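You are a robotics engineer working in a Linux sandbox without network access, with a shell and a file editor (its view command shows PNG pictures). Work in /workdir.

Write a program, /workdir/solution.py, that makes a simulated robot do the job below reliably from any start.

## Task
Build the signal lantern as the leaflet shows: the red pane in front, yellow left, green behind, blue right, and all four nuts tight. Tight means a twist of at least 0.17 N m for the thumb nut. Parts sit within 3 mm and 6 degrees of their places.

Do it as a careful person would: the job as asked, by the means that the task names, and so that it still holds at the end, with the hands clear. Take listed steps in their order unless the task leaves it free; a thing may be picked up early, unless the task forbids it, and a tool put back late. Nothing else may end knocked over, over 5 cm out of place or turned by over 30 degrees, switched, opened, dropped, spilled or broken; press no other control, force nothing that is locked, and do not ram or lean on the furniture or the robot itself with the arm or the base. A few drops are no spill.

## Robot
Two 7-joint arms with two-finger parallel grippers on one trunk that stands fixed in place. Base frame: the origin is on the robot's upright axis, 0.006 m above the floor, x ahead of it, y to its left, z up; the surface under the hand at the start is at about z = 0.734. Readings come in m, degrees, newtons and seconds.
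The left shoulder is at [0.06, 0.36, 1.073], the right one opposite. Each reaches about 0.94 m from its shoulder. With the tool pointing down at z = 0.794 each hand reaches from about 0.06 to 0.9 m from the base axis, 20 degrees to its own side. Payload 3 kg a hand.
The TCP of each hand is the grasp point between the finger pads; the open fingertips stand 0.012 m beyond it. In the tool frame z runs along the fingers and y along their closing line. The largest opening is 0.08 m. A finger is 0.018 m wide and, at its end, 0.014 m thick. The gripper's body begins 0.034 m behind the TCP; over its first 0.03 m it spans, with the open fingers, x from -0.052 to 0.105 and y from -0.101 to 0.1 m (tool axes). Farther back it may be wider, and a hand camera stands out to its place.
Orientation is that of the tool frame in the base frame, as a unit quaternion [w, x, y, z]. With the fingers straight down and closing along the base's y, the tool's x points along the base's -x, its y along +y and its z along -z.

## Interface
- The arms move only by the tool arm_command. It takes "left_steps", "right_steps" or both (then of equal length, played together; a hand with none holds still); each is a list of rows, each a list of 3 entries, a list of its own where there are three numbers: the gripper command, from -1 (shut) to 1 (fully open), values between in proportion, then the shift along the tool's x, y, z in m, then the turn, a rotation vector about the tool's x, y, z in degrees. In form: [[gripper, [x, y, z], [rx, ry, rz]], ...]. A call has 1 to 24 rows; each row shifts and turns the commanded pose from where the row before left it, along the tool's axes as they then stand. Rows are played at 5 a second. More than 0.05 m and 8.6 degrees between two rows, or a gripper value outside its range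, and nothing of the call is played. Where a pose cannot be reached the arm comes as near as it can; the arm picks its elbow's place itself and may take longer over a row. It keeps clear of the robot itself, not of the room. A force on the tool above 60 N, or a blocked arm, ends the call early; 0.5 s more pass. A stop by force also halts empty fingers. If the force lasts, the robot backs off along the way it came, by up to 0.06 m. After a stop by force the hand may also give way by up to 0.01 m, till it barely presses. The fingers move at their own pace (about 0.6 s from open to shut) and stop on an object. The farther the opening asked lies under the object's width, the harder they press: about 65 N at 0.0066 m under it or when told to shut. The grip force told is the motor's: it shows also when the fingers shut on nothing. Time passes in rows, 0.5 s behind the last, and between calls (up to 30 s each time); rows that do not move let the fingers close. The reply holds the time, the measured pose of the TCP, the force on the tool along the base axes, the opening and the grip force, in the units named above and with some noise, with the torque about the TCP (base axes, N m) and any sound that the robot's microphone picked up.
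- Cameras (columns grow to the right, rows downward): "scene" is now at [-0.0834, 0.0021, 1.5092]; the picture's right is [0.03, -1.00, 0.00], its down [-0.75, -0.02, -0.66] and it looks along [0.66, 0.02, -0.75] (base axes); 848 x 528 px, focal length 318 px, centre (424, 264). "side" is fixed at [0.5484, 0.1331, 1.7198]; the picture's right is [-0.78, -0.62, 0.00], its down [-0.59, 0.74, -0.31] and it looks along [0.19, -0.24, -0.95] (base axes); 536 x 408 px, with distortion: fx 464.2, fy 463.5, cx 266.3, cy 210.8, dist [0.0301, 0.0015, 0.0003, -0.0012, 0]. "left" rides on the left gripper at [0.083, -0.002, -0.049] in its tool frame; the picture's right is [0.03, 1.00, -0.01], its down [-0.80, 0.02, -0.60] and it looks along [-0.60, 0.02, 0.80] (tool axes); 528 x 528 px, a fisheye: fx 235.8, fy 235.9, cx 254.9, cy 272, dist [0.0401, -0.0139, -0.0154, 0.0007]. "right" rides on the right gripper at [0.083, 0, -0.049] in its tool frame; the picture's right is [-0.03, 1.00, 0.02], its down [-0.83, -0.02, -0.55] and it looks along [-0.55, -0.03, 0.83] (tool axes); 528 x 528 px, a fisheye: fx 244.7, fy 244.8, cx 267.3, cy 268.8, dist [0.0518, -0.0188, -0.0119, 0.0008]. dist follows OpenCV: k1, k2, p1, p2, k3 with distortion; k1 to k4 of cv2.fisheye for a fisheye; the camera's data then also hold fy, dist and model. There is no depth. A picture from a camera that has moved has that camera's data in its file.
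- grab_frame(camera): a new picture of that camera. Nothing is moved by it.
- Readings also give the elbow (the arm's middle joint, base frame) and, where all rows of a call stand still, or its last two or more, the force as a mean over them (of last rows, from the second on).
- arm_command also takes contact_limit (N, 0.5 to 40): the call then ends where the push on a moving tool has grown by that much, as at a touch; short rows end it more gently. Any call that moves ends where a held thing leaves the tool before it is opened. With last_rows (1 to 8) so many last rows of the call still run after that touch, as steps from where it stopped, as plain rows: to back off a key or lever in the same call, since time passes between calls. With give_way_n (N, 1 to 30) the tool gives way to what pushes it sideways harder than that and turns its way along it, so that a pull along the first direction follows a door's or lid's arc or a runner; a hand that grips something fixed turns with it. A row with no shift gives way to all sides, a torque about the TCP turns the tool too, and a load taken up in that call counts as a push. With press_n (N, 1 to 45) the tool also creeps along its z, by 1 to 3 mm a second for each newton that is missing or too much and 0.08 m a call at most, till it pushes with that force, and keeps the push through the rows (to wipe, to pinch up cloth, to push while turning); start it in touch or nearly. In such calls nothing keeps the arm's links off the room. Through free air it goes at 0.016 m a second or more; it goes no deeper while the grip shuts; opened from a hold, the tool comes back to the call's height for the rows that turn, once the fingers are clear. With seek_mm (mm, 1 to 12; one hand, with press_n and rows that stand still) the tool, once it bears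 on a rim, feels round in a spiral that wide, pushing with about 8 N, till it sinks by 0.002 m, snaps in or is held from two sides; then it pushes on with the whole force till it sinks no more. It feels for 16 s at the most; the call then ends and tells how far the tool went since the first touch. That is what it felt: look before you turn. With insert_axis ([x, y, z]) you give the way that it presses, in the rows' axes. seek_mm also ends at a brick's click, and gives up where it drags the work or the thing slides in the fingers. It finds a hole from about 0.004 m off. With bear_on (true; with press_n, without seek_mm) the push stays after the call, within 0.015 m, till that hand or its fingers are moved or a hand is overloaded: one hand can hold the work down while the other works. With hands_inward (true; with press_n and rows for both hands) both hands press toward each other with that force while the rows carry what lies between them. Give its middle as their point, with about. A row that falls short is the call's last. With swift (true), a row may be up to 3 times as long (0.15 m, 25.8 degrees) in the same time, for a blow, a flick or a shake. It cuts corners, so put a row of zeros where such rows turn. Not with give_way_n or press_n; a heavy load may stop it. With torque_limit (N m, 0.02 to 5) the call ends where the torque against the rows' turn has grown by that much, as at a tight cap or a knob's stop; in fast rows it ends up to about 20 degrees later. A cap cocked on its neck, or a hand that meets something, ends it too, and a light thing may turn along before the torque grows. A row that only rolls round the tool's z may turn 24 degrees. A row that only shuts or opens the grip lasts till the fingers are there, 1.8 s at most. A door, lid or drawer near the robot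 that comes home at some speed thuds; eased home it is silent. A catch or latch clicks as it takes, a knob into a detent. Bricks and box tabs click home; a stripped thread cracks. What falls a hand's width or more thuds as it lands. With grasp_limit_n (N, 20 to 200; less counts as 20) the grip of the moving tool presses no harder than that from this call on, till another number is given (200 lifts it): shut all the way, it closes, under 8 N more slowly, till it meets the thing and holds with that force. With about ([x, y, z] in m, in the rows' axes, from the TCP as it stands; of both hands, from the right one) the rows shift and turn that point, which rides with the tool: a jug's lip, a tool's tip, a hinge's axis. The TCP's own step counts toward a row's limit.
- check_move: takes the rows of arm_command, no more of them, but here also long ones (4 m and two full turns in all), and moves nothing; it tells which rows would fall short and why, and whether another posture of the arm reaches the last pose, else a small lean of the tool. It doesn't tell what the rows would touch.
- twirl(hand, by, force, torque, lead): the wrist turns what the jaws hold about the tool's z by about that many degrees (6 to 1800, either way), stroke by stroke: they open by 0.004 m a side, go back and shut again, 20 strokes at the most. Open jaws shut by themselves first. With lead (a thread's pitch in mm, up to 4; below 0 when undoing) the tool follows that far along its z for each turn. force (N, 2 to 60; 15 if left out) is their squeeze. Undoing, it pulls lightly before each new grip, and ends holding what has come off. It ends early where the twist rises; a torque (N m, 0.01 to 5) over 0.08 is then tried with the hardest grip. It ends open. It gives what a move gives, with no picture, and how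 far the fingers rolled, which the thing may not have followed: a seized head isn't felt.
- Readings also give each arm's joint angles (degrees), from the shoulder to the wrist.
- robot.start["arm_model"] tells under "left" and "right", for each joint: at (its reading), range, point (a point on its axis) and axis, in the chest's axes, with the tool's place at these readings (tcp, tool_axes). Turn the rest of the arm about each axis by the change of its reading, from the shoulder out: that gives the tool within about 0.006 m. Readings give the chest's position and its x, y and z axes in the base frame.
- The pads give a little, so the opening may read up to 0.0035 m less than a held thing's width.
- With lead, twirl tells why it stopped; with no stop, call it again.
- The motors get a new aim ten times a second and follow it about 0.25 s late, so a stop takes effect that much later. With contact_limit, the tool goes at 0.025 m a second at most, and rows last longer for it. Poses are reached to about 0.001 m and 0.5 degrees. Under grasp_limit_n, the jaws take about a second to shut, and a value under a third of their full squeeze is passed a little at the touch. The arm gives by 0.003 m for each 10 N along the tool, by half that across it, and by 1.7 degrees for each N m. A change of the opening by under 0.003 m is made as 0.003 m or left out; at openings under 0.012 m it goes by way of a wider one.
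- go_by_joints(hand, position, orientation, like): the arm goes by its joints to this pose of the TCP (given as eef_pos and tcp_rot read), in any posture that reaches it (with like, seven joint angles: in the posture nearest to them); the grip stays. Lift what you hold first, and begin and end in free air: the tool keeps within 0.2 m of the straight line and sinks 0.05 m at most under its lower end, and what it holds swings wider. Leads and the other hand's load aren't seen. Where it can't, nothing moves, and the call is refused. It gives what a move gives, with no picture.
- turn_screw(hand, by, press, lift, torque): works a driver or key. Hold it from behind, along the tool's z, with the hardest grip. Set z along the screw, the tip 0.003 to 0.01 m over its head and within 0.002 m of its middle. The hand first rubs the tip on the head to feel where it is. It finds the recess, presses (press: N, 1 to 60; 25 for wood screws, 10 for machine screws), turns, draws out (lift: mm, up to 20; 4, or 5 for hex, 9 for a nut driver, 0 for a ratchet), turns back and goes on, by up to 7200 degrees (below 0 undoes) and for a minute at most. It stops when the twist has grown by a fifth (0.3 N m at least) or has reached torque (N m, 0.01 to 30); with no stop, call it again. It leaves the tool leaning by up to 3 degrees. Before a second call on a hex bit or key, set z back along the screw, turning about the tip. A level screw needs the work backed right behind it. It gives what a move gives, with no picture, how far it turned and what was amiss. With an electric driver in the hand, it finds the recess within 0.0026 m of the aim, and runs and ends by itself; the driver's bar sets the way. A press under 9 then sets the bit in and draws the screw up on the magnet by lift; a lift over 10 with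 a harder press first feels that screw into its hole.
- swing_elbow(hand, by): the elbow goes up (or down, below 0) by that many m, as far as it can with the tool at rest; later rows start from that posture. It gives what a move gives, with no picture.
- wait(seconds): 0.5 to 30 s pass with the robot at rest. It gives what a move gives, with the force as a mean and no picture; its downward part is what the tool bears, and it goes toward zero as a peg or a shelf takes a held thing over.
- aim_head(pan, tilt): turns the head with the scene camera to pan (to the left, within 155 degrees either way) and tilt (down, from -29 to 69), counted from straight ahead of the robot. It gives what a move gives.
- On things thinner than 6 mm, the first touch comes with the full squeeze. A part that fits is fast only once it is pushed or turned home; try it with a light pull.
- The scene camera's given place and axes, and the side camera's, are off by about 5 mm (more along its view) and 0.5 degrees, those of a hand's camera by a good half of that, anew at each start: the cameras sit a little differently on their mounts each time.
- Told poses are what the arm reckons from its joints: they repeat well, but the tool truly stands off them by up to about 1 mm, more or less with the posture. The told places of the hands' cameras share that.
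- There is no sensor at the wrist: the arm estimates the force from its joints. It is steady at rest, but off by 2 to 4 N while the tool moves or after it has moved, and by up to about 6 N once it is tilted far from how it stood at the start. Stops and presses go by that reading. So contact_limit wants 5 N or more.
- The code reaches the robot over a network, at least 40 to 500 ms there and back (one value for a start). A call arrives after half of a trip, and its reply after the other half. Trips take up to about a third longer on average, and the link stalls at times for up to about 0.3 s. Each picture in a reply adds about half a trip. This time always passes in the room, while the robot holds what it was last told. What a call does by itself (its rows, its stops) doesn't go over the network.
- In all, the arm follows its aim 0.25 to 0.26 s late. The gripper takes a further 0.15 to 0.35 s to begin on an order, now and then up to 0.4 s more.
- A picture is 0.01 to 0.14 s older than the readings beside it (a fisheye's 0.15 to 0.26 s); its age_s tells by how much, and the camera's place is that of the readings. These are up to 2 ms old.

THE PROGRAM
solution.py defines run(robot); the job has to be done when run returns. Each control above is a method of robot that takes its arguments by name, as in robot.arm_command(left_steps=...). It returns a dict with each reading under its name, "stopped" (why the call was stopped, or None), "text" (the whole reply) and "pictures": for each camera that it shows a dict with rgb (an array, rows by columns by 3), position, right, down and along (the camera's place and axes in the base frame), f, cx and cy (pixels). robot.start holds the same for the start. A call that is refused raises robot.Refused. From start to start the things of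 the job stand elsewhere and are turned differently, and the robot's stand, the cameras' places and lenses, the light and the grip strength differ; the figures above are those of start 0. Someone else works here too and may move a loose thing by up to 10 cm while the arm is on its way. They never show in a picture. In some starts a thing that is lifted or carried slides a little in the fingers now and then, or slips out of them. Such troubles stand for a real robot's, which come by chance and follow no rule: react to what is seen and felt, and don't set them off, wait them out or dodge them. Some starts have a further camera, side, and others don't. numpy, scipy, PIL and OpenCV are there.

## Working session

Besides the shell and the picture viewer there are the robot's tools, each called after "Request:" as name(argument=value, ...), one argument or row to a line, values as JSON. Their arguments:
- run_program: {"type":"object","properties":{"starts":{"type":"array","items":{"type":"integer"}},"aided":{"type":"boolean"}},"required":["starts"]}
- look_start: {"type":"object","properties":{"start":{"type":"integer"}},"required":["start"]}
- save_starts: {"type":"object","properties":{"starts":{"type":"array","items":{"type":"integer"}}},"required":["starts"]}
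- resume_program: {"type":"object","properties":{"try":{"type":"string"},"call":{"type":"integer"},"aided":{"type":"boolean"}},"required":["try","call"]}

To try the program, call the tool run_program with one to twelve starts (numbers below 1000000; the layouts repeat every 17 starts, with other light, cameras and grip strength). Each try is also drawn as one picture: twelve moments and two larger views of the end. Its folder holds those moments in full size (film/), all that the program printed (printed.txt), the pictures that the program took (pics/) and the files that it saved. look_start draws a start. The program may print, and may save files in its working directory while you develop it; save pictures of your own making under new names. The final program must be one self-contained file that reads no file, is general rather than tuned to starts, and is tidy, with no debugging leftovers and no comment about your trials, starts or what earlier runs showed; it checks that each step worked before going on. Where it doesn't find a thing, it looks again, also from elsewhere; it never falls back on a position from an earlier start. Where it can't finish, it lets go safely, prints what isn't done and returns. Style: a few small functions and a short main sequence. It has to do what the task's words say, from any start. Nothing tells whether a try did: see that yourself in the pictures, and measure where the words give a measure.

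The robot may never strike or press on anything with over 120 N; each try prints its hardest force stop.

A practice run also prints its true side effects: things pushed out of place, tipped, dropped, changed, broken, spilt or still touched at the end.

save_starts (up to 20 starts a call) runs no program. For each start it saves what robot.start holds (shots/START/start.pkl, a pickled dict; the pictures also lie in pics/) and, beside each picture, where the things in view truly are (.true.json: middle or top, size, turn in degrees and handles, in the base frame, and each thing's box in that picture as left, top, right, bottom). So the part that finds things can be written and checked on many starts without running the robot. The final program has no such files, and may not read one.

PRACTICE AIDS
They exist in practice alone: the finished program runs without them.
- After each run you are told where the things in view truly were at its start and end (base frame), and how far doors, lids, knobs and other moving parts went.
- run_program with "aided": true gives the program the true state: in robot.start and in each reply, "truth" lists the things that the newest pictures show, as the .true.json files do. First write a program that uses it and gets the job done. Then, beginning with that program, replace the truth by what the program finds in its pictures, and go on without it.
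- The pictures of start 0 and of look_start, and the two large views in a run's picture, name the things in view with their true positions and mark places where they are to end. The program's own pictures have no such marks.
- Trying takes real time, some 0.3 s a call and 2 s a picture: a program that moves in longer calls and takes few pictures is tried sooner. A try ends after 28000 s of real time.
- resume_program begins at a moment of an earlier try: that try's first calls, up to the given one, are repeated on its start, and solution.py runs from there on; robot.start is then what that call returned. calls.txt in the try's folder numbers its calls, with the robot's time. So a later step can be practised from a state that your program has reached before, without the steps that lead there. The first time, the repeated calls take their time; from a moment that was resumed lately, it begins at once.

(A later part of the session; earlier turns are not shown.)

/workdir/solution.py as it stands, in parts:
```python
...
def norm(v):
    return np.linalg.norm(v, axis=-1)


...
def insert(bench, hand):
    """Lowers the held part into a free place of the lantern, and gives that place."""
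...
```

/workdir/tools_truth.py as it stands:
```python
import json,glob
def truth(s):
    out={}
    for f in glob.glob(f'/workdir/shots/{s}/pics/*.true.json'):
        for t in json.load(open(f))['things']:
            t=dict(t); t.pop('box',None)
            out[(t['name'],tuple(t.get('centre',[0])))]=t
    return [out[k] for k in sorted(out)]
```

Request:
run_program(
  starts=[904,906,907,908,909,910,911,912,913,914,915,917],
)

```text
start 904: the program ran to its end; ended at 1790 s after 992 calls; force stops 0; side effects: none; picture: runs/053_start904/film.png
truly, at the start (base frame, m): lantern base middle [0.679, -0.026, 0.797], turned 114.0 degrees; lantern candle middle [0.523, -0.076, 0.759], turned 95.0 degrees; corner post middle [0.761, 0.244, 0.789], turned 10.0 degrees; corner post middle [0.772, 0.192, 0.789], turned 102.0 degrees; corner post middle [0.783, 0.141, 0.789], turned 102.0 degrees; corner post middle [0.793, 0.089, 0.789], turned 102.0 degrees; blue pane middle [0.78, -0.338, 0.788], turned 84.0 degrees; red pane middle [0.848, -0.232, 0.788], turned -96.0 degrees; green pane middle [0.791, -0.226, 0.788], turned 84.0 degrees; yellow pane middle [0.837, -0.343, 0.788], turned -96.0 degrees; lantern roof middle [0.584, -0.306, 0.769], turned -67.0 degrees; thumb nut middle [0.641, 0.123, 0.74], turned -58.0 degrees; thumb nut middle [0.696, 0.234, 0.74], turned -151.0 degrees; thumb nut middle [0.478, 0.132, 0.74], turned 47.0 degrees; thumb nut middle [0.563, 0.215, 0.74], turned 122.0 degrees; pane rack middle [0.814, -0.285, 0.745], turned -96.0 degrees
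truly, at the end (base frame, m): lantern base middle [0.638, -0.011, 0.797], turned 111.0 degrees; lantern candle middle [0.638, -0.011, 0.774], turned 86.0 degrees; corner post middle [0.576, 0.017, 0.798], turned 21.0 degrees; corner post middle [0.666, 0.052, 0.798], turned 111.0 degrees; corner post middle [0.701, -0.039, 0.798], turned 111.0 degrees; corner post middle [0.611, -0.073, 0.798], turned 109.0 degrees; blue pane middle [0.621, 0.035, 0.798], turned 20.0 degrees; red pane middle [0.685, 0.006, 0.798], turned -69.0 degrees; green pane middle [0.594, -0.026, 0.798], turned 111.0 degrees; yellow pane middle [0.656, -0.056, 0.798], turned -159.0 degrees; lantern roof middle [0.639, -0.01, 0.885], turned -69.0 degrees; thumb nut middle [0.611, -0.073, 0.859], turned -147.0 degrees; thumb nut middle [0.576, 0.017, 0.859], turned 59.0 degrees; thumb nut middle [0.701, -0.039, 0.859], turned -38.0 degrees; thumb nut middle [0.666, 0.051, 0.859], turned -3.0 degrees
Trying again: the nut is no longer where it was.
The lantern is built and its nuts are tight.

start 906: the program ran to its end; ended at 1916 s after 993 calls; force stops 0; side effects: none; picture: runs/053_start906/film.png
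truly, at the start (base frame, m): lantern base middle [0.521, -0.169, 0.802], turned -41.0 degrees; lantern candle middle [0.565, -0.037, 0.765], turned -1.0 degrees; corner post middle [0.792, 0.117, 0.795], turned 168.0 degrees; corner post middle [0.778, 0.066, 0.795], turned 74.0 degrees; corner post middle [0.764, 0.016, 0.795], turned 74.0 degrees; corner post middle [0.75, -0.035, 0.795], turned -19.0 degrees; blue pane middle [0.609, -0.367, 0.794], turned -111.0 degrees; red pane middle [0.569, -0.47, 0.794], turned 69.0 degrees; green pane middle [0.663, -0.387, 0.794], turned -111.0 degrees; yellow pane middle [0.623, -0.491, 0.794], turned 69.0 degrees; lantern roof middle [0.749, -0.247, 0.775], turned -90.0 degrees; thumb nut middle [0.675, -0.058, 0.746], turned -120.0 degrees; thumb nut middle [0.618, 0.015, 0.746], turned -117.0 degrees; thumb nut middle [0.493, -0.048, 0.746], turned 61.0 degrees; thumb nut middle [0.652, 0.075, 0.746], turned -105.0 degrees; pane rack middle [0.616, -0.429, 0.751], turned -111.0 degrees
truly, at the end (base frame, m): lantern base middle [0.46, -0.194, 0.802], turned -45.0 degrees; lantern candle middle [0.46, -0.194, 0.78], turned -46.0 degrees; corner post middle [0.393, -0.194, 0.804], turned 135.0 degrees; corner post middle [0.461, -0.127, 0.804], turned 47.0 degrees; corner post middle [0.528, -0.194, 0.804], turned 45.0 degrees; corner post middle [0.46, -0.262, 0.804], turned -45.0 degrees; blue pane middle [0.493, -0.229, 0.803], turned -135.0 degrees; red pane middle [0.426, -0.228, 0.803], turned 135.0 degrees; green pane middle [0.495, -0.16, 0.803], turned -45.0 degrees; yellow pane middle [0.427, -0.16, 0.803], turned 45.0 degrees; lantern roof middle [0.461, -0.194, 0.89], turned -45.0 degrees; thumb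 nut middle [0.528, -0.195, 0.864], turned -117.0 degrees; thumb nut middle [0.46, -0.127, 0.864], turned -90.0 degrees; thumb nut middle [0.393, -0.194, 0.864], turned 36.0 degrees; thumb nut middle [0.46, -0.262, 0.864], turned -111.0 degrees; pane rack middle [0.616, -0.429, 0.751], turned -111.0 degrees
The lantern is built and its nuts are tight.

start 907: the program ran to its end; ended at 1842 s after 981 calls; force stops 0; side effects: none; picture: runs/053_start907/film.png
truly, at the start (base frame, m): lantern base middle [0.79, -0.002, 0.801], turned -97.0 degrees; lantern candle middle [0.623, 0.352, 0.761], turned -42.0 degrees; corner post middle [0.75, 0.303, 0.793], turned -61.0 degrees; corner post middle [0.779, 0.255, 0.793], turned 123.0 degrees; corner post middle [0.808, 0.207, 0.793], turned 121.0 degrees; corner post middle [0.837, 0.158, 0.793], turned 121.0 degrees; blue pane middle [0.821, -0.3, 0.792], turned -67.0 degrees; red pane middle [0.831, -0.166, 0.792], turned 113.0 degrees; green pane middle [0.877, -0.276, 0.792], turned 112.0 degrees; yellow pane middle [0.775, -0.19, 0.792], turned 114.0 degrees; lantern roof middle [0.552, -0.03, 0.771], turned 113.0 degrees; thumb nut middle [0.657, 0.121, 0.74], turned -56.0 degrees; thumb nut middle [0.652, 0.261, 0.74], turned -95.0 degrees; thumb nut middle [0.511, 0.102, 0.74], turned 71.0 degrees; thumb nut middle [0.533, 0.149, 0.74], turned -122.0 degrees; post rack middle [0.793, 0.231, 0.745], turned -59.0 degrees
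truly, at the end (base frame, m): lantern base middle [0.634, -0.023, 0.801], turned -93.0 degrees; lantern candle middle [0.635, -0.023, 0.777], turned -90.0 degrees; corner post middle [0.586, 0.031, 0.803], turned -93.0 degrees; corner post middle [0.683, -0.077, 0.803], turned 87.0 degrees; corner post middle [0.58, -0.072, 0.803], turned 86.0 degrees; corner post middle [0.688, 0.026, 0.803], turned 87.0 degrees; blue pane middle [0.632, -0.075, 0.802], turned 178.0 degrees; red pane middle [0.583, -0.021, 0.802], turned 87.0 degrees; green pane middle [0.685, -0.024, 0.802], turned 87.0 degrees; yellow pane middle [0.637, 0.029, 0.802], turned -3.0 degrees; lantern roof middle [0.635, -0.024, 0.895], turned 87.0 degrees; thumb nut middle [0.688, 0.026, 0.868], turned 179.0 degrees; thumb nut middle [0.683, -0.077, 0.868], turned 132.0 degrees; thumb nut middle [0.586, 0.031, 0.868], turned -64.0 degrees; thumb nut middle [0.58, -0.072, 0.868], turned 89.0 degrees
Trying again: the left hand was stopped: stopped in row 7 (left hand): the held thing left the tool; the commanded pose is now the measured one.
The lantern is built and its nuts are tight.

start 908: the program ran to its end; ended at 1811 s after 1048 calls; force stops 0; side effects: none; picture: runs/053_start908/film.png
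truly, at the start (base frame, m): lantern base middle [0.484, 0.025, 0.796], turned 113.0 degrees; lantern candle middle [0.743, 0.007, 0.758], turned 100.0 degrees; corner post middle [0.79, 0.278, 0.788], turned 75.0 degrees; corner post middle [0.776, 0.226, 0.788], turned 68.0 degrees; corner post middle [0.762, 0.175, 0.788], turned 75.0 degrees; corner post middle [0.748, 0.123, 0.788], turned 165.0 degrees; blue pane middle [0.841, -0.248, 0.787], turned 83.0 degrees; red pane middle [0.783, -0.24, 0.787], turned 83.0 degrees; green pane middle [0.856, -0.136, 0.787], turned -97.0 degrees; yellow pane middle [0.798, -0.128, 0.787], turned -97.0 degrees; lantern roof middle [0.471, -0.258, 0.767], turned 145.0 degrees; thumb nut middle [0.495, 0.162, 0.738], turned -90.0 degrees; thumb nut middle [0.675, 0.272, 0.738], turned -89.0 degrees; thumb nut middle [0.508, 0.217, 0.738], turned 48.0 degrees; thumb nut middle [0.691, 0.123, 0.738], turned -67.0 degrees; pane rack middle [0.82, -0.188, 0.743], turned -97.0 degrees
truly, at the end (base frame, m): lantern base middle [0.467, 0.011, 0.796], turned 84.0 degrees; lantern candle middle [0.467, 0.011, 0.773], turned 64.0 degrees; corner post middle [0.425, 0.065, 0.797], turned 84.0 degrees; corner post middle [0.414, -0.032, 0.797], turned -8.0 degrees; corner post middle [0.511, -0.042, 0.797], turned 84.0 degrees; corner post middle [0.521, 0.055, 0.797], turned 174.0 degrees; blue pane middle [0.473, 0.06, 0.797], turned -6.0 degrees; red pane middle [0.516, 0.006, 0.797], turned 83.0 degrees; green pane middle [0.42, 0.018, 0.797], turned -96.0 degrees; yellow pane middle [0.462, -0.038, 0.797], turned 174.0 degrees; lantern roof middle [0.468, 0.011, 0.885], turned 84.0 degrees; thumb nut middle [0.424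, 0.065, 0.859], turned -3.0 degrees; thumb nut middle [0.414, -0.032, 0.859], turned -110.0 degrees; thumb nut middle [0.521, 0.054, 0.859], turned 42.0 degrees; thumb nut middle [0.51, -0.043, 0.859], turned -90.0 degrees
Trying again: the nut is not in the left hand.
Trying again: the lantern is no longer where it was.
The lantern is built and its nuts are tight.

start 909: the program ran to its end; ended at 1808 s after 1000 calls; force stops 0; side effects: none; picture: runs/053_start909/film.png
truly, at the start (base frame, m): lantern base middle [0.677, -0.011, 0.811], turned -68.0 degrees; lantern candle middle [0.411, 0.052, 0.773], turned -48.0 degrees; corner post middle [0.783, 0.296, 0.803], turned 173.0 degrees; corner post middle [0.778, 0.242, 0.803], turned 90.0 degrees; corner post middle [0.773, 0.189, 0.803], turned -98.0 degrees; corner post middle [0.768, 0.135, 0.803], turned 85.0 degrees; blue pane middle [0.763, -0.315, 0.802], turned 55.0 degrees; red pane middle [0.715, -0.281, 0.802], turned -125.0 degrees; green pane middle [0.829, -0.222, 0.802], turned 55.0 degrees; yellow pane middle [0.781, -0.188, 0.802], turned -125.0 degrees; lantern roof middle [0.454, -0.221, 0.782], turned -139.0 degrees; thumb nut middle [0.663, 0.164, 0.753], turned 114.0 degrees; thumb nut middle [0.502, 0.085, 0.753], turned -41.0 degrees; thumb nut middle [0.466, 0.203, 0.753], turned -103.0 degrees; thumb nut middle [0.552, 0.155, 0.753], turned -103.0 degrees; post rack middle [0.775, 0.215, 0.757], turned -95.0 degrees
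truly, at the end (base frame, m): lantern base middle [0.644, -0.01, 0.811], turned -68.0 degrees; lantern candle middle [0.644, -0.01, 0.788], turned -26.0 degrees; corner post middle [0.58, 0.018, 0.813], turned 112.0 degrees; corner post middle [0.707, -0.037, 0.813], turned 112.0 degrees; corner post middle [0.616, -0.073, 0.813], turned -159.0 degrees; corner post middle [0.671, 0.054, 0.813], turned 112.0 degrees; blue pane middle [0.662, -0.056, 0.812], turned 21.0 degrees; red pane middle [0.598, -0.027, 0.812], turned -69.0 degrees; green pane middle [0.689, 0.007, 0.812], turned 111.0 degrees; yellow pane middle [0.625, 0.036, 0.812], turned -159.0 degrees; lantern roof middle [0.644, -0.01, 0.901], turned -69.0 degrees; thumb nut middle [0.671, 0.054, 0.874], turned 9.0 degrees; thumb nut middle [0.616, -0.073, 0.874], turned -129.0 degrees; thumb nut middle [0.707, -0.037, 0.874], turned -179.0 degrees; thumb nut middle [0.58, 0.018, 0.874], turned -158.0 degrees
Trying again: the yellow is no longer where it was.
Trying again: the yellow is no longer where it was.
The lantern is built and its nuts are tight.

start 910: the program ran to its end; ended at 1910 s after 880 calls; force stops 0; side effects: none; picture: runs/053_start910/film.png
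truly, at the start (base frame, m): lantern base middle [0.541, 0.04, 0.81], turned -112.0 degrees; lantern candle middle [0.732, 0.075, 0.77], turned -8.0 degrees; corner post middle [0.794, 0.342, 0.802], turned -78.0 degrees; corner post middle [0.8, 0.286, 0.802], turned -172.0 degrees; corner post middle [0.805, 0.23, 0.802], turned 96.0 degrees; corner post middle [0.81, 0.174, 0.802], turned -78.0 degrees; blue pane middle [0.803, -0.12, 0.801], turned 93.0 degrees; red pane middle [0.81, -0.238, 0.801], turned 93.0 degrees; green pane middle [0.749, -0.242, 0.801], turned 93.0 degrees; yellow pane middle [0.742, -0.124, 0.801], turned 93.0 degrees; lantern roof middle [0.611, -0.204, 0.78], turned 96.0 degrees; thumb nut middle [0.618, 0.224, 0.75], turned 40.0 degrees; thumb nut middle [0.602, 0.172, 0.75], turned -87.0 degrees; thumb nut middle [0.682, 0.279, 0.75], turned -2.0 degrees; thumb nut middle [0.573, 0.371, 0.75], turned -60.0 degrees; post rack middle [0.802, 0.258, 0.754], turned -84.0 degrees
truly, at the end (base frame, m): lantern base middle [0.54, 0.04, 0.81], turned -112.0 degrees; lantern candle middle [0.54, 0.041, 0.786], turned -46.0 degrees; corner post middle [0.607, 0.069, 0.812], turned -112.0 degrees; corner post middle [0.513, 0.107, 0.812], turned 158.0 degrees; corner post middle [0.569, -0.026, 0.812], turned 67.0 degrees; corner post middle [0.474, 0.013, 0.812], turned -113.0 degrees; blue pane middle [0.522, -0.006, 0.811], turned 158.0 degrees; red pane middle [0.494, 0.06, 0.811], turned 68.0 degrees; green pane middle [0.588, 0.022, 0.811], turned 68.0 degrees; yellow pane middle [0.56, 0.088, 0.811], turned 158.0 degrees; lantern roof middle [0.541, 0.042, 0.904], turned 68.0 degrees; thumb nut middle [0.512, 0.107, 0.876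], turned -135.0 degrees; thumb nut middle [0.474, 0.012, 0.876], turned -118.0 degrees; thumb nut middle [0.607, 0.068, 0.876], turned 155.0 degrees; thumb nut middle [0.568, -0.026, 0.876], turned 122.0 degrees
The lantern is built and its nuts are tight.

start 911: the program ran to its end; ended at 1589 s after 943 calls; force stops 0; side effects: none; picture: runs/053_start911/film.png
truly, at the start (base frame, m): lantern base middle [0.576, 0.016, 0.811], turned 121.0 degrees; lantern candle middle [0.468, 0.151, 0.773], turned -34.0 degrees; corner post middle [0.7, 0.226, 0.803], turned -65.0 degrees; corner post middle [0.717, 0.175, 0.803], turned 113.0 degrees; corner post middle [0.733, 0.125, 0.803], turned 108.0 degrees; corner post middle [0.75, 0.074, 0.803], turned 108.0 degrees; blue pane middle [0.791, -0.194, 0.802], turned -88.0 degrees; red pane middle [0.849, -0.192, 0.802], turned 92.0 degrees; green pane middle [0.845, -0.08, 0.802], turned -88.0 degrees; yellow pane middle [0.787, -0.082, 0.802], turned 92.0 degrees; lantern roof middle [0.535, -0.292, 0.783], turned -29.0 degrees; thumb nut middle [0.641, 0.167, 0.754], turned -100.0 degrees; thumb nut middle [0.689, 0.303, 0.754], turned -82.0 degrees; thumb nut middle [0.621, 0.313, 0.754], turned -52.0 degrees; thumb nut middle [0.564, 0.244, 0.754], turned -64.0 degrees; pane rack middle [0.818, -0.137, 0.759], turned -88.0 degrees
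truly, at the end (base frame, m): lantern base middle [0.575, 0.017, 0.811], turned 121.0 degrees; lantern candle middle [0.575, 0.017, 0.789], turned -18.0 degrees; corner post middle [0.559, -0.05, 0.813], turned -59.0 degrees; corner post middle [0.508, 0.033, 0.813], turned 122.0 degrees; corner post middle [0.641, 0.0, 0.813], turned 122.0 degrees; corner post middle [0.591, 0.083, 0.813], turned 121.0 degrees; blue pane middle [0.55, 0.058, 0.812], turned -148.0 degrees; red pane middle [0.615, 0.043, 0.812], turned 121.0 degrees; green pane middle [0.534, -0.008, 0.812], turned -59.0 degrees; yellow pane middle [0.6, -0.025, 0.812], turned 31.0 degrees; lantern roof middle [0.575, 0.017, 0.9], turned 121.0 degrees; thumb nut middle [0.508, 0.033, 0.874], turned 160.0 degrees; thumb nut middle [0.641, 0.001, 0.874], turned 97.0 degrees; thumb nut middle [0.559, -0.05, 0.874], turned 106.0 degrees; thumb nut middle [0.591, 0.083, 0.874], turned 106.0 degrees
The lantern is built and its nuts are tight.

start 912: the program ran to its end; ended at 2671 s after 1509 calls; force stops 0; side effects: none; picture: runs/053_start912/film.png
truly, at the start (base frame, m): lantern base middle [0.746, 0.03, 0.799], turned 104.0 degrees; lantern candle middle [0.537, 0.383, 0.762], turned 123.0 degrees; corner post middle [0.76, 0.387, 0.792], turned 87.0 degrees; corner post middle [0.758, 0.334, 0.792], turned 87.0 degrees; corner post middle [0.755, 0.281, 0.792], turned 83.0 degrees; corner post middle [0.753, 0.228, 0.792], turned 174.0 degrees; blue pane middle [0.741, -0.242, 0.791], turned 110.0 degrees; red pane middle [0.703, -0.137, 0.791], turned 110.0 degrees; green pane middle [0.649, -0.157, 0.791], turned 110.0 degrees; yellow pane middle [0.687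, -0.262, 0.791], turned -71.0 degrees; lantern roof middle [0.487, -0.132, 0.771], turned -65.0 degrees; thumb nut middle [0.586, 0.123, 0.742], turned -56.0 degrees; thumb nut middle [0.479, 0.197, 0.742], turned -52.0 degrees; thumb nut middle [0.634, 0.274, 0.742], turned 77.0 degrees; thumb nut middle [0.596, 0.33, 0.742], turned -69.0 degrees; pane rack middle [0.695, -0.2, 0.748], turned -70.0 degrees
truly, at the end (base frame, m): lantern base middle [0.649, 0.02, 0.799], turned 59.0 degrees; lantern candle middle [0.649, 0.02, 0.777], turned 47.0 degrees; corner post middle [0.583, 0.003, 0.801], turned 59.0 degrees; corner post middle [0.666, -0.046, 0.801], turned 59.0 degrees; corner post middle [0.715, 0.037, 0.801], turned -31.0 degrees; corner post middle [0.633, 0.086, 0.801], turned 149.0 degrees; blue pane middle [0.675, 0.061, 0.8], turned -31.0 degrees; red pane middle [0.691, -0.004, 0.8], turned 59.0 degrees; green pane middle [0.608, 0.044, 0.8], turned 60.0 degrees; yellow pane middle [0.625, -0.022, 0.8], turned 149.0 degrees; lantern roof middle [0.649, 0.02, 0.888], turned -121.0 degrees; thumb nut middle [0.666, -0.046, 0.862], turned -56.0 degrees; thumb nut middle [0.715, 0.036, 0.862], turned -92.0 degrees; thumb nut middle [0.632, 0.086, 0.862], turned 52.0 degrees; thumb nut middle [0.583, 0.003, 0.862], turned 143.0 degrees
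Trying again: the nut is not in the right hand.
Trying again: the left hand was stopped: stopped in row 7 (left hand): the held thing left the tool; the commanded pose is now the measured one.
The lantern is built and its nuts are tight.

start 913: the program ran to its end; ended at 2367 s after 1337 calls; force stops 0; side effects: none; picture: runs/053_start913/film.png
truly, at the start (base frame, m): lantern base middle [0.699, -0.087, 0.796], turned -92.0 degrees; lantern candle middle [0.878, -0.076, 0.76], turned -19.0 degrees; corner post middle [0.836, 0.235, 0.789], turned 101.0 degrees; corner post middle [0.843, 0.185, 0.789], turned 99.0 degrees; corner post middle [0.851, 0.134, 0.789], turned 99.0 degrees; corner post middle [0.859, 0.083, 0.789], turned 99.0 degrees; blue pane middle [0.787, -0.369, 0.788], turned 87.0 degrees; red pane middle [0.793, -0.261, 0.788], turned -93.0 degrees; green pane middle [0.849, -0.264, 0.788], turned -93.0 degrees; yellow pane middle [0.843, -0.372, 0.788], turned 87.0 degrees; lantern roof middle [0.522, -0.123, 0.769], turned 131.0 degrees; thumb nut middle [0.683, 0.067, 0.741], turned -110.0 degrees; thumb nut middle [0.743, 0.073, 0.741], turned -60.0 degrees; thumb nut middle [0.767, 0.191, 0.741], turned -100.0 degrees; thumb nut middle [0.727, 0.134, 0.741], turned -48.0 degrees; post rack middle [0.847, 0.159, 0.745], turned -81.0 degrees
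truly, at the end (base frame, m): lantern base middle [0.599, -0.07, 0.796], turned -94.0 degrees; lantern candle middle [0.599, -0.07, 0.775], turned 38.0 degrees; corner post middle [0.549, -0.113, 0.798], turned 86.0 degrees; corner post middle [0.556, -0.02, 0.798], turned 86.0 degrees; corner post middle [0.649, -0.027, 0.798], turned 86.0 degrees; corner post middle [0.642, -0.12, 0.798], turned 85.0 degrees; blue pane middle [0.595, -0.116, 0.797], turned -4.0 degrees; red pane middle [0.552, -0.067, 0.797], turned -94.0 degrees; green pane middle [0.646, -0.073, 0.797], turned -94.0 degrees; yellow pane middle [0.602, -0.023, 0.797], turned -4.0 degrees; lantern roof middle [0.599, -0.071, 0.882], turned 85.0 degrees; thumb nut middle [0.549, -0.113, 0.857], turned -117.0 degrees; thumb nut middle [0.642, -0.12, 0.857], turned -40.0 degrees; thumb nut middle [0.648, -0.027, 0.857], turned -148.0 degrees; thumb nut middle [0.555, -0.02, 0.857], turned -77.0 degrees
Trying again: the blue is not in the right hand.
Trying again: the nut is no longer where it was.
Trying again: the left hand was stopped: stopped in row 14 (left hand): the held thing left the tool; the commanded pose is now the measured one.
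Trying again: the left hand was stopped: stopped in row 12 (left hand): the held thing left the tool; the commanded pose is now the measured one.
Trying again: the left hand was stopped: stopped in row 10 (left hand): the held thing left the tool; the commanded pose is now the measured one.
The lantern is built and its nuts are tight.

start 914: the program ran to its end; ended at 2189 s after 1133 calls; force stops 0; side effects: none; picture: runs/053_start914/film.png
truly, at the start (base frame, m): lantern base middle [0.773, -0.118, 0.806], turned -86.0 degrees; lantern candle middle [0.848, 0.082, 0.766], turned -170.0 degrees; corner post middle [0.732, 0.213, 0.798], turned -179.0 degrees; corner post middle [0.731, 0.157, 0.798], turned 89.0 degrees; corner post middle [0.73, 0.1, 0.798], turned 89.0 degrees; corner post middle [0.729, 0.044, 0.798], turned -85.0 degrees; blue pane middle [0.738, -0.441, 0.797], turned 80.0 degrees; red pane middle [0.697, -0.313, 0.797], turned 80.0 degrees; green pane middle [0.758, -0.324, 0.797], turned 80.0 degrees; yellow pane middle [0.677, -0.431, 0.797], turned 80.0 degrees; lantern roof middle [0.467, -0.167, 0.776], turned -165.0 degrees; thumb nut middle [0.582, 0.05, 0.745], turned -89.0 degrees; thumb nut middle [0.488, 0.017, 0.745], turned -113.0 degrees; thumb nut middle [0.483, 0.109, 0.745], turned -75.0 degrees; thumb nut middle [0.58, 0.199, 0.745], turned -130.0 degrees; pane rack middle [0.718, -0.377, 0.751], turned -100.0 degrees
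truly, at the end (base frame, m): lantern base middle [0.567, -0.115, 0.806], turned -85.0 degrees; lantern candle middle [0.568, -0.115, 0.782], turned -75.0 degrees; corner post middle [0.521, -0.171, 0.808], turned -175.0 degrees; corner post middle [0.512, -0.069, 0.808], turned 95.0 degrees; corner post middle [0.623, -0.162, 0.808], turned 95.0 degrees; corner post middle [0.613, -0.059, 0.808], turned -84.0 degrees; blue pane middle [0.573, -0.166, 0.807], turned 5.0 degrees; red pane middle [0.517, -0.119, 0.807], turned 96.0 degrees; green pane middle [0.619, -0.11, 0.807], turned 96.0 degrees; yellow pane middle [0.562, -0.065, 0.807], turned 6.0 degrees; lantern roof middle [0.567, -0.115, 0.9], turned -85.0 degrees; thumb nut middle [0.521, -0.171, 0.873], turned 173.0 degrees; thumb nut middle [0.511, -0.069, 0.873], turned -170.0 degrees; thumb nut middle [0.623, -0.162, 0.873], turned -158.0 degrees; thumb nut middle [0.614, -0.06, 0.873], turned 149.0 degrees
Trying again: the base cannot be moved to where it can be worked on.
Trying again: the green is not seen in its place.
The lantern is built and its nuts are tight.

start 915: the program ran to its end; ended at 2165 s after 1095 calls; force stops 0; side effects: none; picture: runs/053_start915/film.png
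truly, at the start (base frame, m): lantern base middle [0.763, 0.022, 0.815], turned 4.0 degrees; lantern candle middle [0.648, 0.364, 0.776], turned 43.0 degrees; corner post middle [0.789, 0.371, 0.807], turned 83.0 degrees; corner post middle [0.787, 0.317, 0.807], turned -99.0 degrees; corner post middle [0.784, 0.262, 0.807], turned 87.0 degrees; corner post middle [0.782, 0.207, 0.807], turned 87.0 degrees; blue pane middle [0.807, -0.24, 0.806], turned -72.0 degrees; red pane middle [0.864, -0.222, 0.806], turned 108.0 degrees; green pane middle [0.828, -0.112, 0.806], turned 108.0 degrees; yellow pane middle [0.771, -0.131, 0.806], turned -72.0 degrees; lantern roof middle [0.58, 0.084, 0.786], turned -68.0 degrees; thumb nut middle [0.56, 0.209, 0.756], turned -88.0 degrees; thumb nut middle [0.642, 0.262, 0.756], turned -67.0 degrees; thumb nut middle [0.503, 0.276, 0.756], turned -88.0 degrees; thumb nut middle [0.553, 0.293, 0.756], turned -62.0 degrees; pane rack middle [0.817, -0.176, 0.761], turned -72.0 degrees
truly, at the end (base frame, m): lantern base middle [0.628, 0.022, 0.815], turned 4.0 degrees; lantern candle middle [0.628, 0.023, 0.792], turned 2.0 degrees; corner post middle [0.575, 0.068, 0.817], turned 94.0 degrees; corner post middle [0.674, 0.075, 0.817], turned -176.0 degrees; corner post middle [0.682, -0.024, 0.817], turned 94.0 degrees; corner post middle [0.582, -0.032, 0.817], turned 94.0 degrees; blue pane middle [0.678, 0.024, 0.816], turned -86.0 degrees; red pane middle [0.633, -0.027, 0.816], turned 4.0 degrees; green pane middle [0.625, 0.072, 0.816], turned 4.0 degrees; yellow pane middle [0.579, 0.017, 0.816], turned -86.0 degrees; lantern roof middle [0.628, 0.022, 0.906], turned -176.0 degrees; thumb nut middle [0.681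, -0.024, 0.879], turned -24.0 degrees; thumb nut middle [0.582, -0.031, 0.879], turned -47.0 degrees; thumb nut middle [0.674, 0.075, 0.879], turned -49.0 degrees; thumb nut middle [0.575, 0.068, 0.879], turned 16.0 degrees
The lantern is built and its nuts are tight.

start 917: the program ran to its end; ended at 3016 s after 2344 calls; force stops 0; side effects: none; picture: runs/053_start917/film.png
truly, at the start (base frame, m): lantern base middle [0.71, -0.076, 0.807], turned -178.0 degrees; lantern candle middle [0.494, -0.235, 0.768], turned 103.0 degrees; corner post middle [0.717, 0.23, 0.799], turned 93.0 degrees; corner post middle [0.72, 0.176, 0.799], turned 93.0 degrees; corner post middle [0.723, 0.121, 0.799], turned 93.0 degrees; corner post middle [0.726, 0.066, 0.799], turned 93.0 degrees; blue pane middle [0.787, -0.38, 0.798], turned -72.0 degrees; red pane middle [0.751, -0.27, 0.798], turned -72.0 degrees; green pane middle [0.729, -0.398, 0.798], turned -72.0 degrees; yellow pane middle [0.694, -0.288, 0.798], turned -72.0 degrees; lantern roof middle [0.469, -0.053, 0.778], turned -58.0 degrees; thumb nut middle [0.519, 0.117, 0.748], turned 103.0 degrees; thumb nut middle [0.606, 0.134, 0.748], turned -132.0 degrees; thumb nut middle [0.625, 0.081, 0.748], turned -66.0 degrees; thumb nut middle [0.577, 0.09, 0.748], turned -72.0 degrees; post rack middle [0.721, 0.148, 0.752], turned -87.0 degrees
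truly, at the end (base frame, m): lantern base middle [0.597, -0.081, 0.807], turned 180.0 degrees; lantern candle middle [0.597, -0.081, 0.784], turned 102.0 degrees; corner post middle [0.648, -0.032, 0.809], turned 90.0 degrees; corner post middle [0.548, -0.031, 0.809], turned 90.0 degrees; corner post middle [0.647, -0.132, 0.809], turned 89.0 degrees; corner post middle [0.547, -0.131, 0.809], turned 89.0 degrees; blue pane middle [0.548, -0.08, 0.808], turned -91.0 degrees; red pane middle [0.597, -0.031, 0.808], turned 179.0 degrees; green pane middle [0.596, -0.131, 0.808], turned 180.0 degrees; yellow pane middle [0.648, -0.082, 0.808], turned -90.0 degrees; lantern roof middle [0.597, -0.08, 0.899], turned -1.0 degrees; thumb nut middle [0.647, -0.032, 0.872], turned -161.0 degrees; thumb nut middle [0.647, -0.132, 0.872], turned -32.0 degrees; thumb nut middle [0.547, -0.031, 0.872], turned 93.0 degrees; thumb nut middle [0.547, -0.131, 0.872], turned -43.0 degrees
Trying again: the nut is not seen in its place.
Trying again: the nut is no longer where it was.
The lantern is built and its nuts are tight.
```

```bash
cd /workdir && cmp solution.py /tmp/solution_053.py && echo same; ls runs/053_start912; cat runs/053_start912/printed.txt | cut -c1-200; grep -l -r "truly" runs/053_start912 2>/dev/null | head; python3 - <<'E'
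import cv2,numpy as np,glob
ims=[]
for d in sorted(glob.glob('/workdir/runs/053_start*')):
    im=cv2.imread(d+'/film.png'); c=im[600:999,0:640][20:270,150:500].copy()
    cv2.putText(c,d[-3:],(4,18),0,.6,(0,0,255),2); ims.append(c)
cv2.imwrite('/tmp/ends.png',np.vstack([np.hstack(ims[i:i+4]) for i in (0,4,8)]))
E
```

```text
same
calls.txt
film
film.png
pics
printed.txt
solution.py
Trying again: the nut is not in the right hand.
Trying again: the left hand was stopped: stopped in row 7 (left hand): the held thing left the tool; the commanded pose is now the measured one.
The lantern is built and its nuts are tight.
```

View /tmp/ends.png

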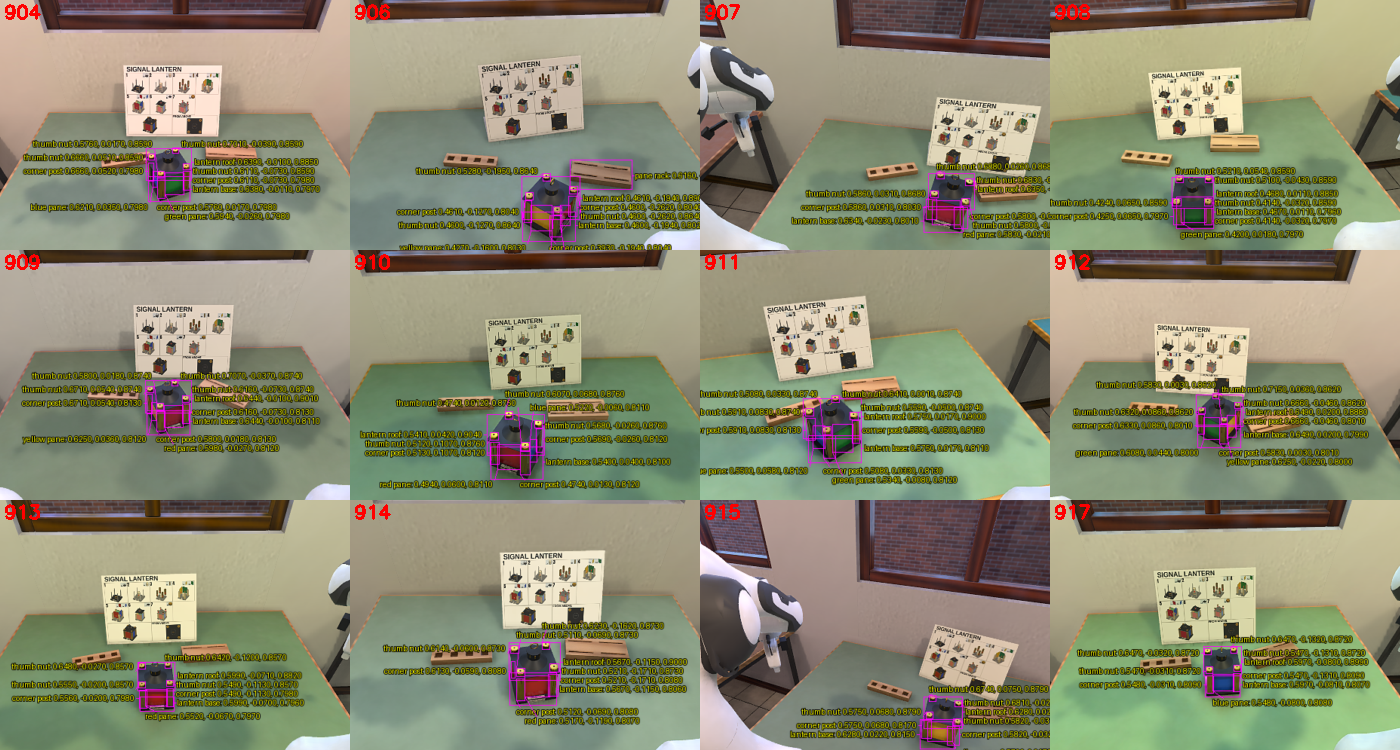

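```bash
cd /workdir && cat > /tmp/chk.py <<'E'
import numpy as np
# base, candle, 4 posts, blue, red, green, yellow, roof, 4 nuts: x y z yaw (mm, degrees), copied from the run's reply
D={904:"638 -11 797 111;638 -11 774 0;576 17 798 21;666 52 798 111;701 -39 798 111;611 -73 798 109;621 35 798 20;685 6 798 -69;594 -26 798 111;656 -56 798 -159;639 -10 885 -69;611 -73 859 0;576 17 859 0;701 -39 859 0;666 51 859 0",
906:"460 -194 802 -45;460 -194 780 0;393 -194 804 135;461 -127 804 47;528 -194 804 45;460 -262 804 -45;493 -229 803 -135;426 -228 803 135;495 -160 803 -45;427 -160 803 45;461 -194 890 -45;528 -195 864 0;460 -127 864 0;393 -194 864 0;460 -262 864 0",
907:"634 -23 801 -93;635 -23 777 0;586 31 803 -93;683 -77 803 87;580 -72 803 86;688 26 803 87;632 -75 802 178;583 -21 802 87;685 -24 802 87;637 29 802 -3;635 -24 895 87;688 26 868 0;683 -77 868 0;586 31 868 0;580 -72 868 0",
908:"467 11 796 84;467 11 773 0;425 65 797 84;414 -32 797 -8;511 -42 797 84;521 55 797 174;473 60 797 -6;516 6 797 83;420 18 797 -96;462 -38 797 174;468 11 885 84;424 65 859 0;414 -32 859 0;521 54 859 0;510 -43 859 0",
909:"644 -10 811 -68;644 -10 788 0;580 18 813 112;707 -37 813 112;616 -73 813 -159;671 54 813 112;662 -56 812 21;598 -27 812 -69;689 7 812 111;625 36 812 -159;644 -10 901 -69;671 54 874 0;616 -73 874 0;707 -37 874 0;580 18 874 0",
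910:"540 40 810 -112;540 41 786 0;607 69 812 -112;513 107 812 158;569 -26 812 67;474 13 812 -113;522 -6 811 158;494 60 811 68;588 22 811 68;560 88 811 158;541 42 904 68;512 107 876 0;474 12 876 0;607 68 876 0;568 -26 876 0",
911:"575 17 811 121;575 17 789 0;559 -50 813 -59;508 33 813 122;641 0 813 122;591 83 813 121;550 58 812 -148;615 43 812 121;534 -8 812 -59;600 -25 812 31;575 17 900 121;508 33 874 0;641 1 874 0;559 -50 874 0;591 83 874 0",
912:"649 20 799 59;649 20 777 0;583 3 801 59;666 -46 801 59;715 37 801 -31;633 86 801 149;675 61 800 -31;691 -4 800 59;608 44 800 60;625 -22 800 149;649 20 888 -121;666 -46 862 0;715 36 862 0;632 86 862 0;583 3 862 0",
913:"599 -70 796 -94;599 -70 775 0;549 -113 798 86;556 -20 798 86;649 -27 798 86;642 -120 798 85;595 -116 797 -4;552 -67 797 -94;646 -73 797 -94;602 -23 797 -4;599 -71 882 85;549 -113 857 0;642 -120 857 0;648 -27 857 0;555 -20 857 0",
914:"567 -115 806 -85;568 -115 782 0;521 -171 808 -175;512 -69 808 95;623 -162 808 95;613 -59 808 -84;573 -166 807 5;517 -119 807 96;619 -110 807 96;562 -65 807 6;567 -115 900 -85;521 -171 873 0;511 -69 873 0;623 -162 873 0;614 -60 873 0",
915:"628 22 815 4;628 23 792 0;575 68 817 94;674 75 817 -176;682 -24 817 94;582 -32 817 94;678 24 816 -86;633 -27 816 4;625 72 816 4;579 17 816 -86;628 22 906 -176;681 -24 879 0;582 -31 879 0;674 75 879 0;575 68 879 0",
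917:"597 -81 807 180;597 -81 784 0;648 -32 809 90;548 -31 809 90;647 -132 809 89;547 -131 809 89;548 -80 808 -91;597 -31 808 179;596 -131 808 180;648 -82 808 -90;597 -80 899 -1;647 -32 872 0;647 -132 872 0;547 -31 872 0;547 -131 872 0"}
import sys; sys.path.insert(0,'/workdir')
from tools_truth import truth
for s,t in D.items():
    A=np.array([[float(v) for v in r.split()] for r in t.split(';')]); b=A[0]; a=np.radians(b[3])
    k=[t for t in truth(s%17) if 'base' in t['name']][0]['size'][0]/.127; r=48.15*k
    L=(A[1:,:2]-b[:2])@np.array([[np.cos(a),-np.sin(a)],[np.sin(a),np.cos(a)]])
    G=np.vstack([[0,0],np.sign(L[1:5])*r,np.array([(1,0),(0,-1),(0,1),(-1,0)])*r,[0,0],np.sign(L[10:])*r])
    Z=(np.array([15.1+26.45]+[15.1+50.5]*4+[15.1+49.5]*4+[116.6+36.15]+[118.8+7.15]*4)-64)*k
    e=np.linalg.norm(np.column_stack([L-G,A[1:,2]-b[2]-Z]),axis=1); y=np.abs((A[2:11,3]-b[3]+45)%90-45)
    print(s,'worst %.1f mm %.0f deg'%(e.max(),y.max()),'corners',len(set(map(tuple,np.sign(L[1:5])))),len(set(map(tuple,np.sign(L[10:])))))
E
python3 /tmp/chk.py; for s in 908 912 914 917; do echo $s $(awk '{print $4}' runs/053_start$s/calls.txt | sort | uniq -c | tr '\n' ' '); done; grep -n -i -E "start ?[0-9]|trial|earlier run|debug" solution.py | head; tail -32 solution.py
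```

```text
904 worst 2.5 mm 2 deg corners 4 4
906 worst 1.5 mm 2 deg corners 4 4
907 worst 1.8 mm 1 deg corners 4 4
908 worst 2.5 mm 2 deg corners 4 4
909 worst 1.5 mm 1 deg corners 4 4
910 worst 2.3 mm 1 deg corners 4 4
911 worst 1.9 mm 1 deg corners 4 4
912 worst 1.3 mm 1 deg corners 4 4
913 worst 1.3 mm 1 deg corners 4 4
914 worst 1.6 mm 1 deg corners 4 4
915 worst 1.7 mm 0 deg corners 4 4
917 worst 1.5 mm 1 deg corners 4 4
908 707 arm_command 7 go_by_joints 202 grab_frame 132 wait
912 806 arm_command 297 check_move 11 go_by_joints 240 grab_frame 155 wait
914 815 arm_command 9 go_by_joints 182 grab_frame 127 wait
917 931 arm_command 989 check_move 17 go_by_joints 243 grab_frame 164 wait
786:        trial, behind = copy.copy(self), pose @ Pose(None, -0.06 * UP)
788:                for row in trial.rows_to(stop, 0.5, 22)]
        if bench.slack_nuts():
            tighten(bench, bench.slack_nuts()[0])
        else:
            fit_part(bench, ORDER[len(bench.fitted)])


def let_go(bench):
    """Sets down what is still held, and takes the hands away from the work."""
    withdraw(bench)
    for hand in bench.hands:
        if hand.held:
            put_aside(bench, hand)
    for hand in bench.hands:
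        bench.park(hand)


def run(robot):
    bench = Bench(robot)
    attempts = itertools.count()
    try:
        persist(bench, lambda: bench.survey(next(attempts)))
        persist(bench, make_room, bench)
        for count in range(1, len(ORDER) + 1):
            persist(bench, build_up_to, bench, count)
        print("The lantern is built and its nuts are tight.")
    except (Trouble, robot.Refused) as trouble:
        print(f"Not done: {trouble}. Still to be fitted: {', '.join(ORDER[len(bench.fitted):]) or 'nothing'}.",
              f"Nuts that are on but not tight: {len(bench.slack_nuts())}.")
    try:
        let_go(bench)
    except (Trouble, robot.Refused) as trouble:
        print(f"The hands are not clear: {trouble}.")
```

View /workdir/runs/053_start912/film.png

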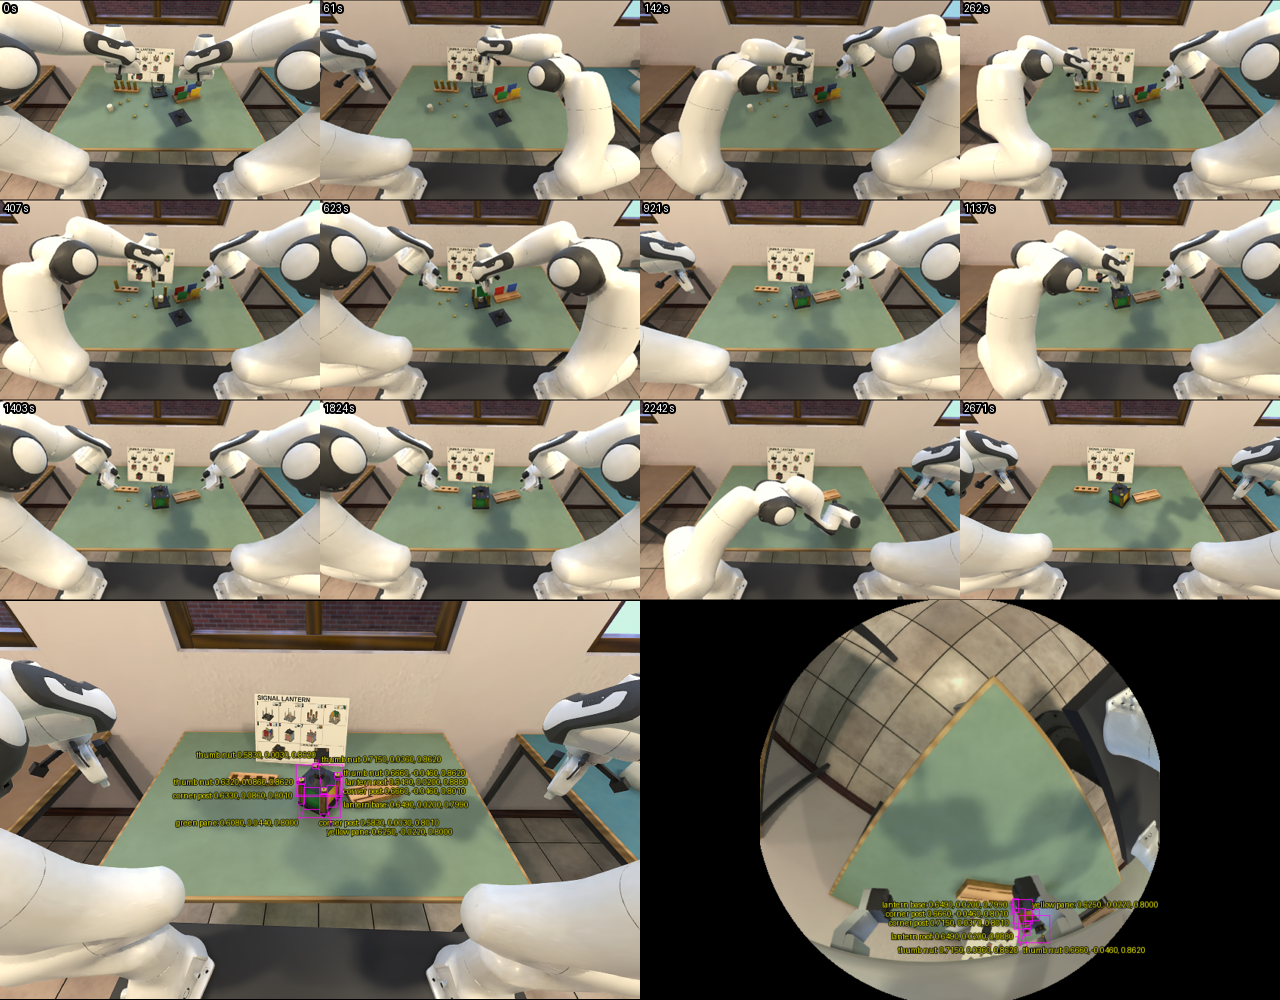

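```bash
cd /workdir && cmp solution.py /tmp/solution_053.py && echo same && python3 -m py_compile solution.py && wc -l solution.py && grep -nE "open\(|pickle|truth|imwrite|\.save\(" solution.py | head
```

```text
same
1816 solution.py
```

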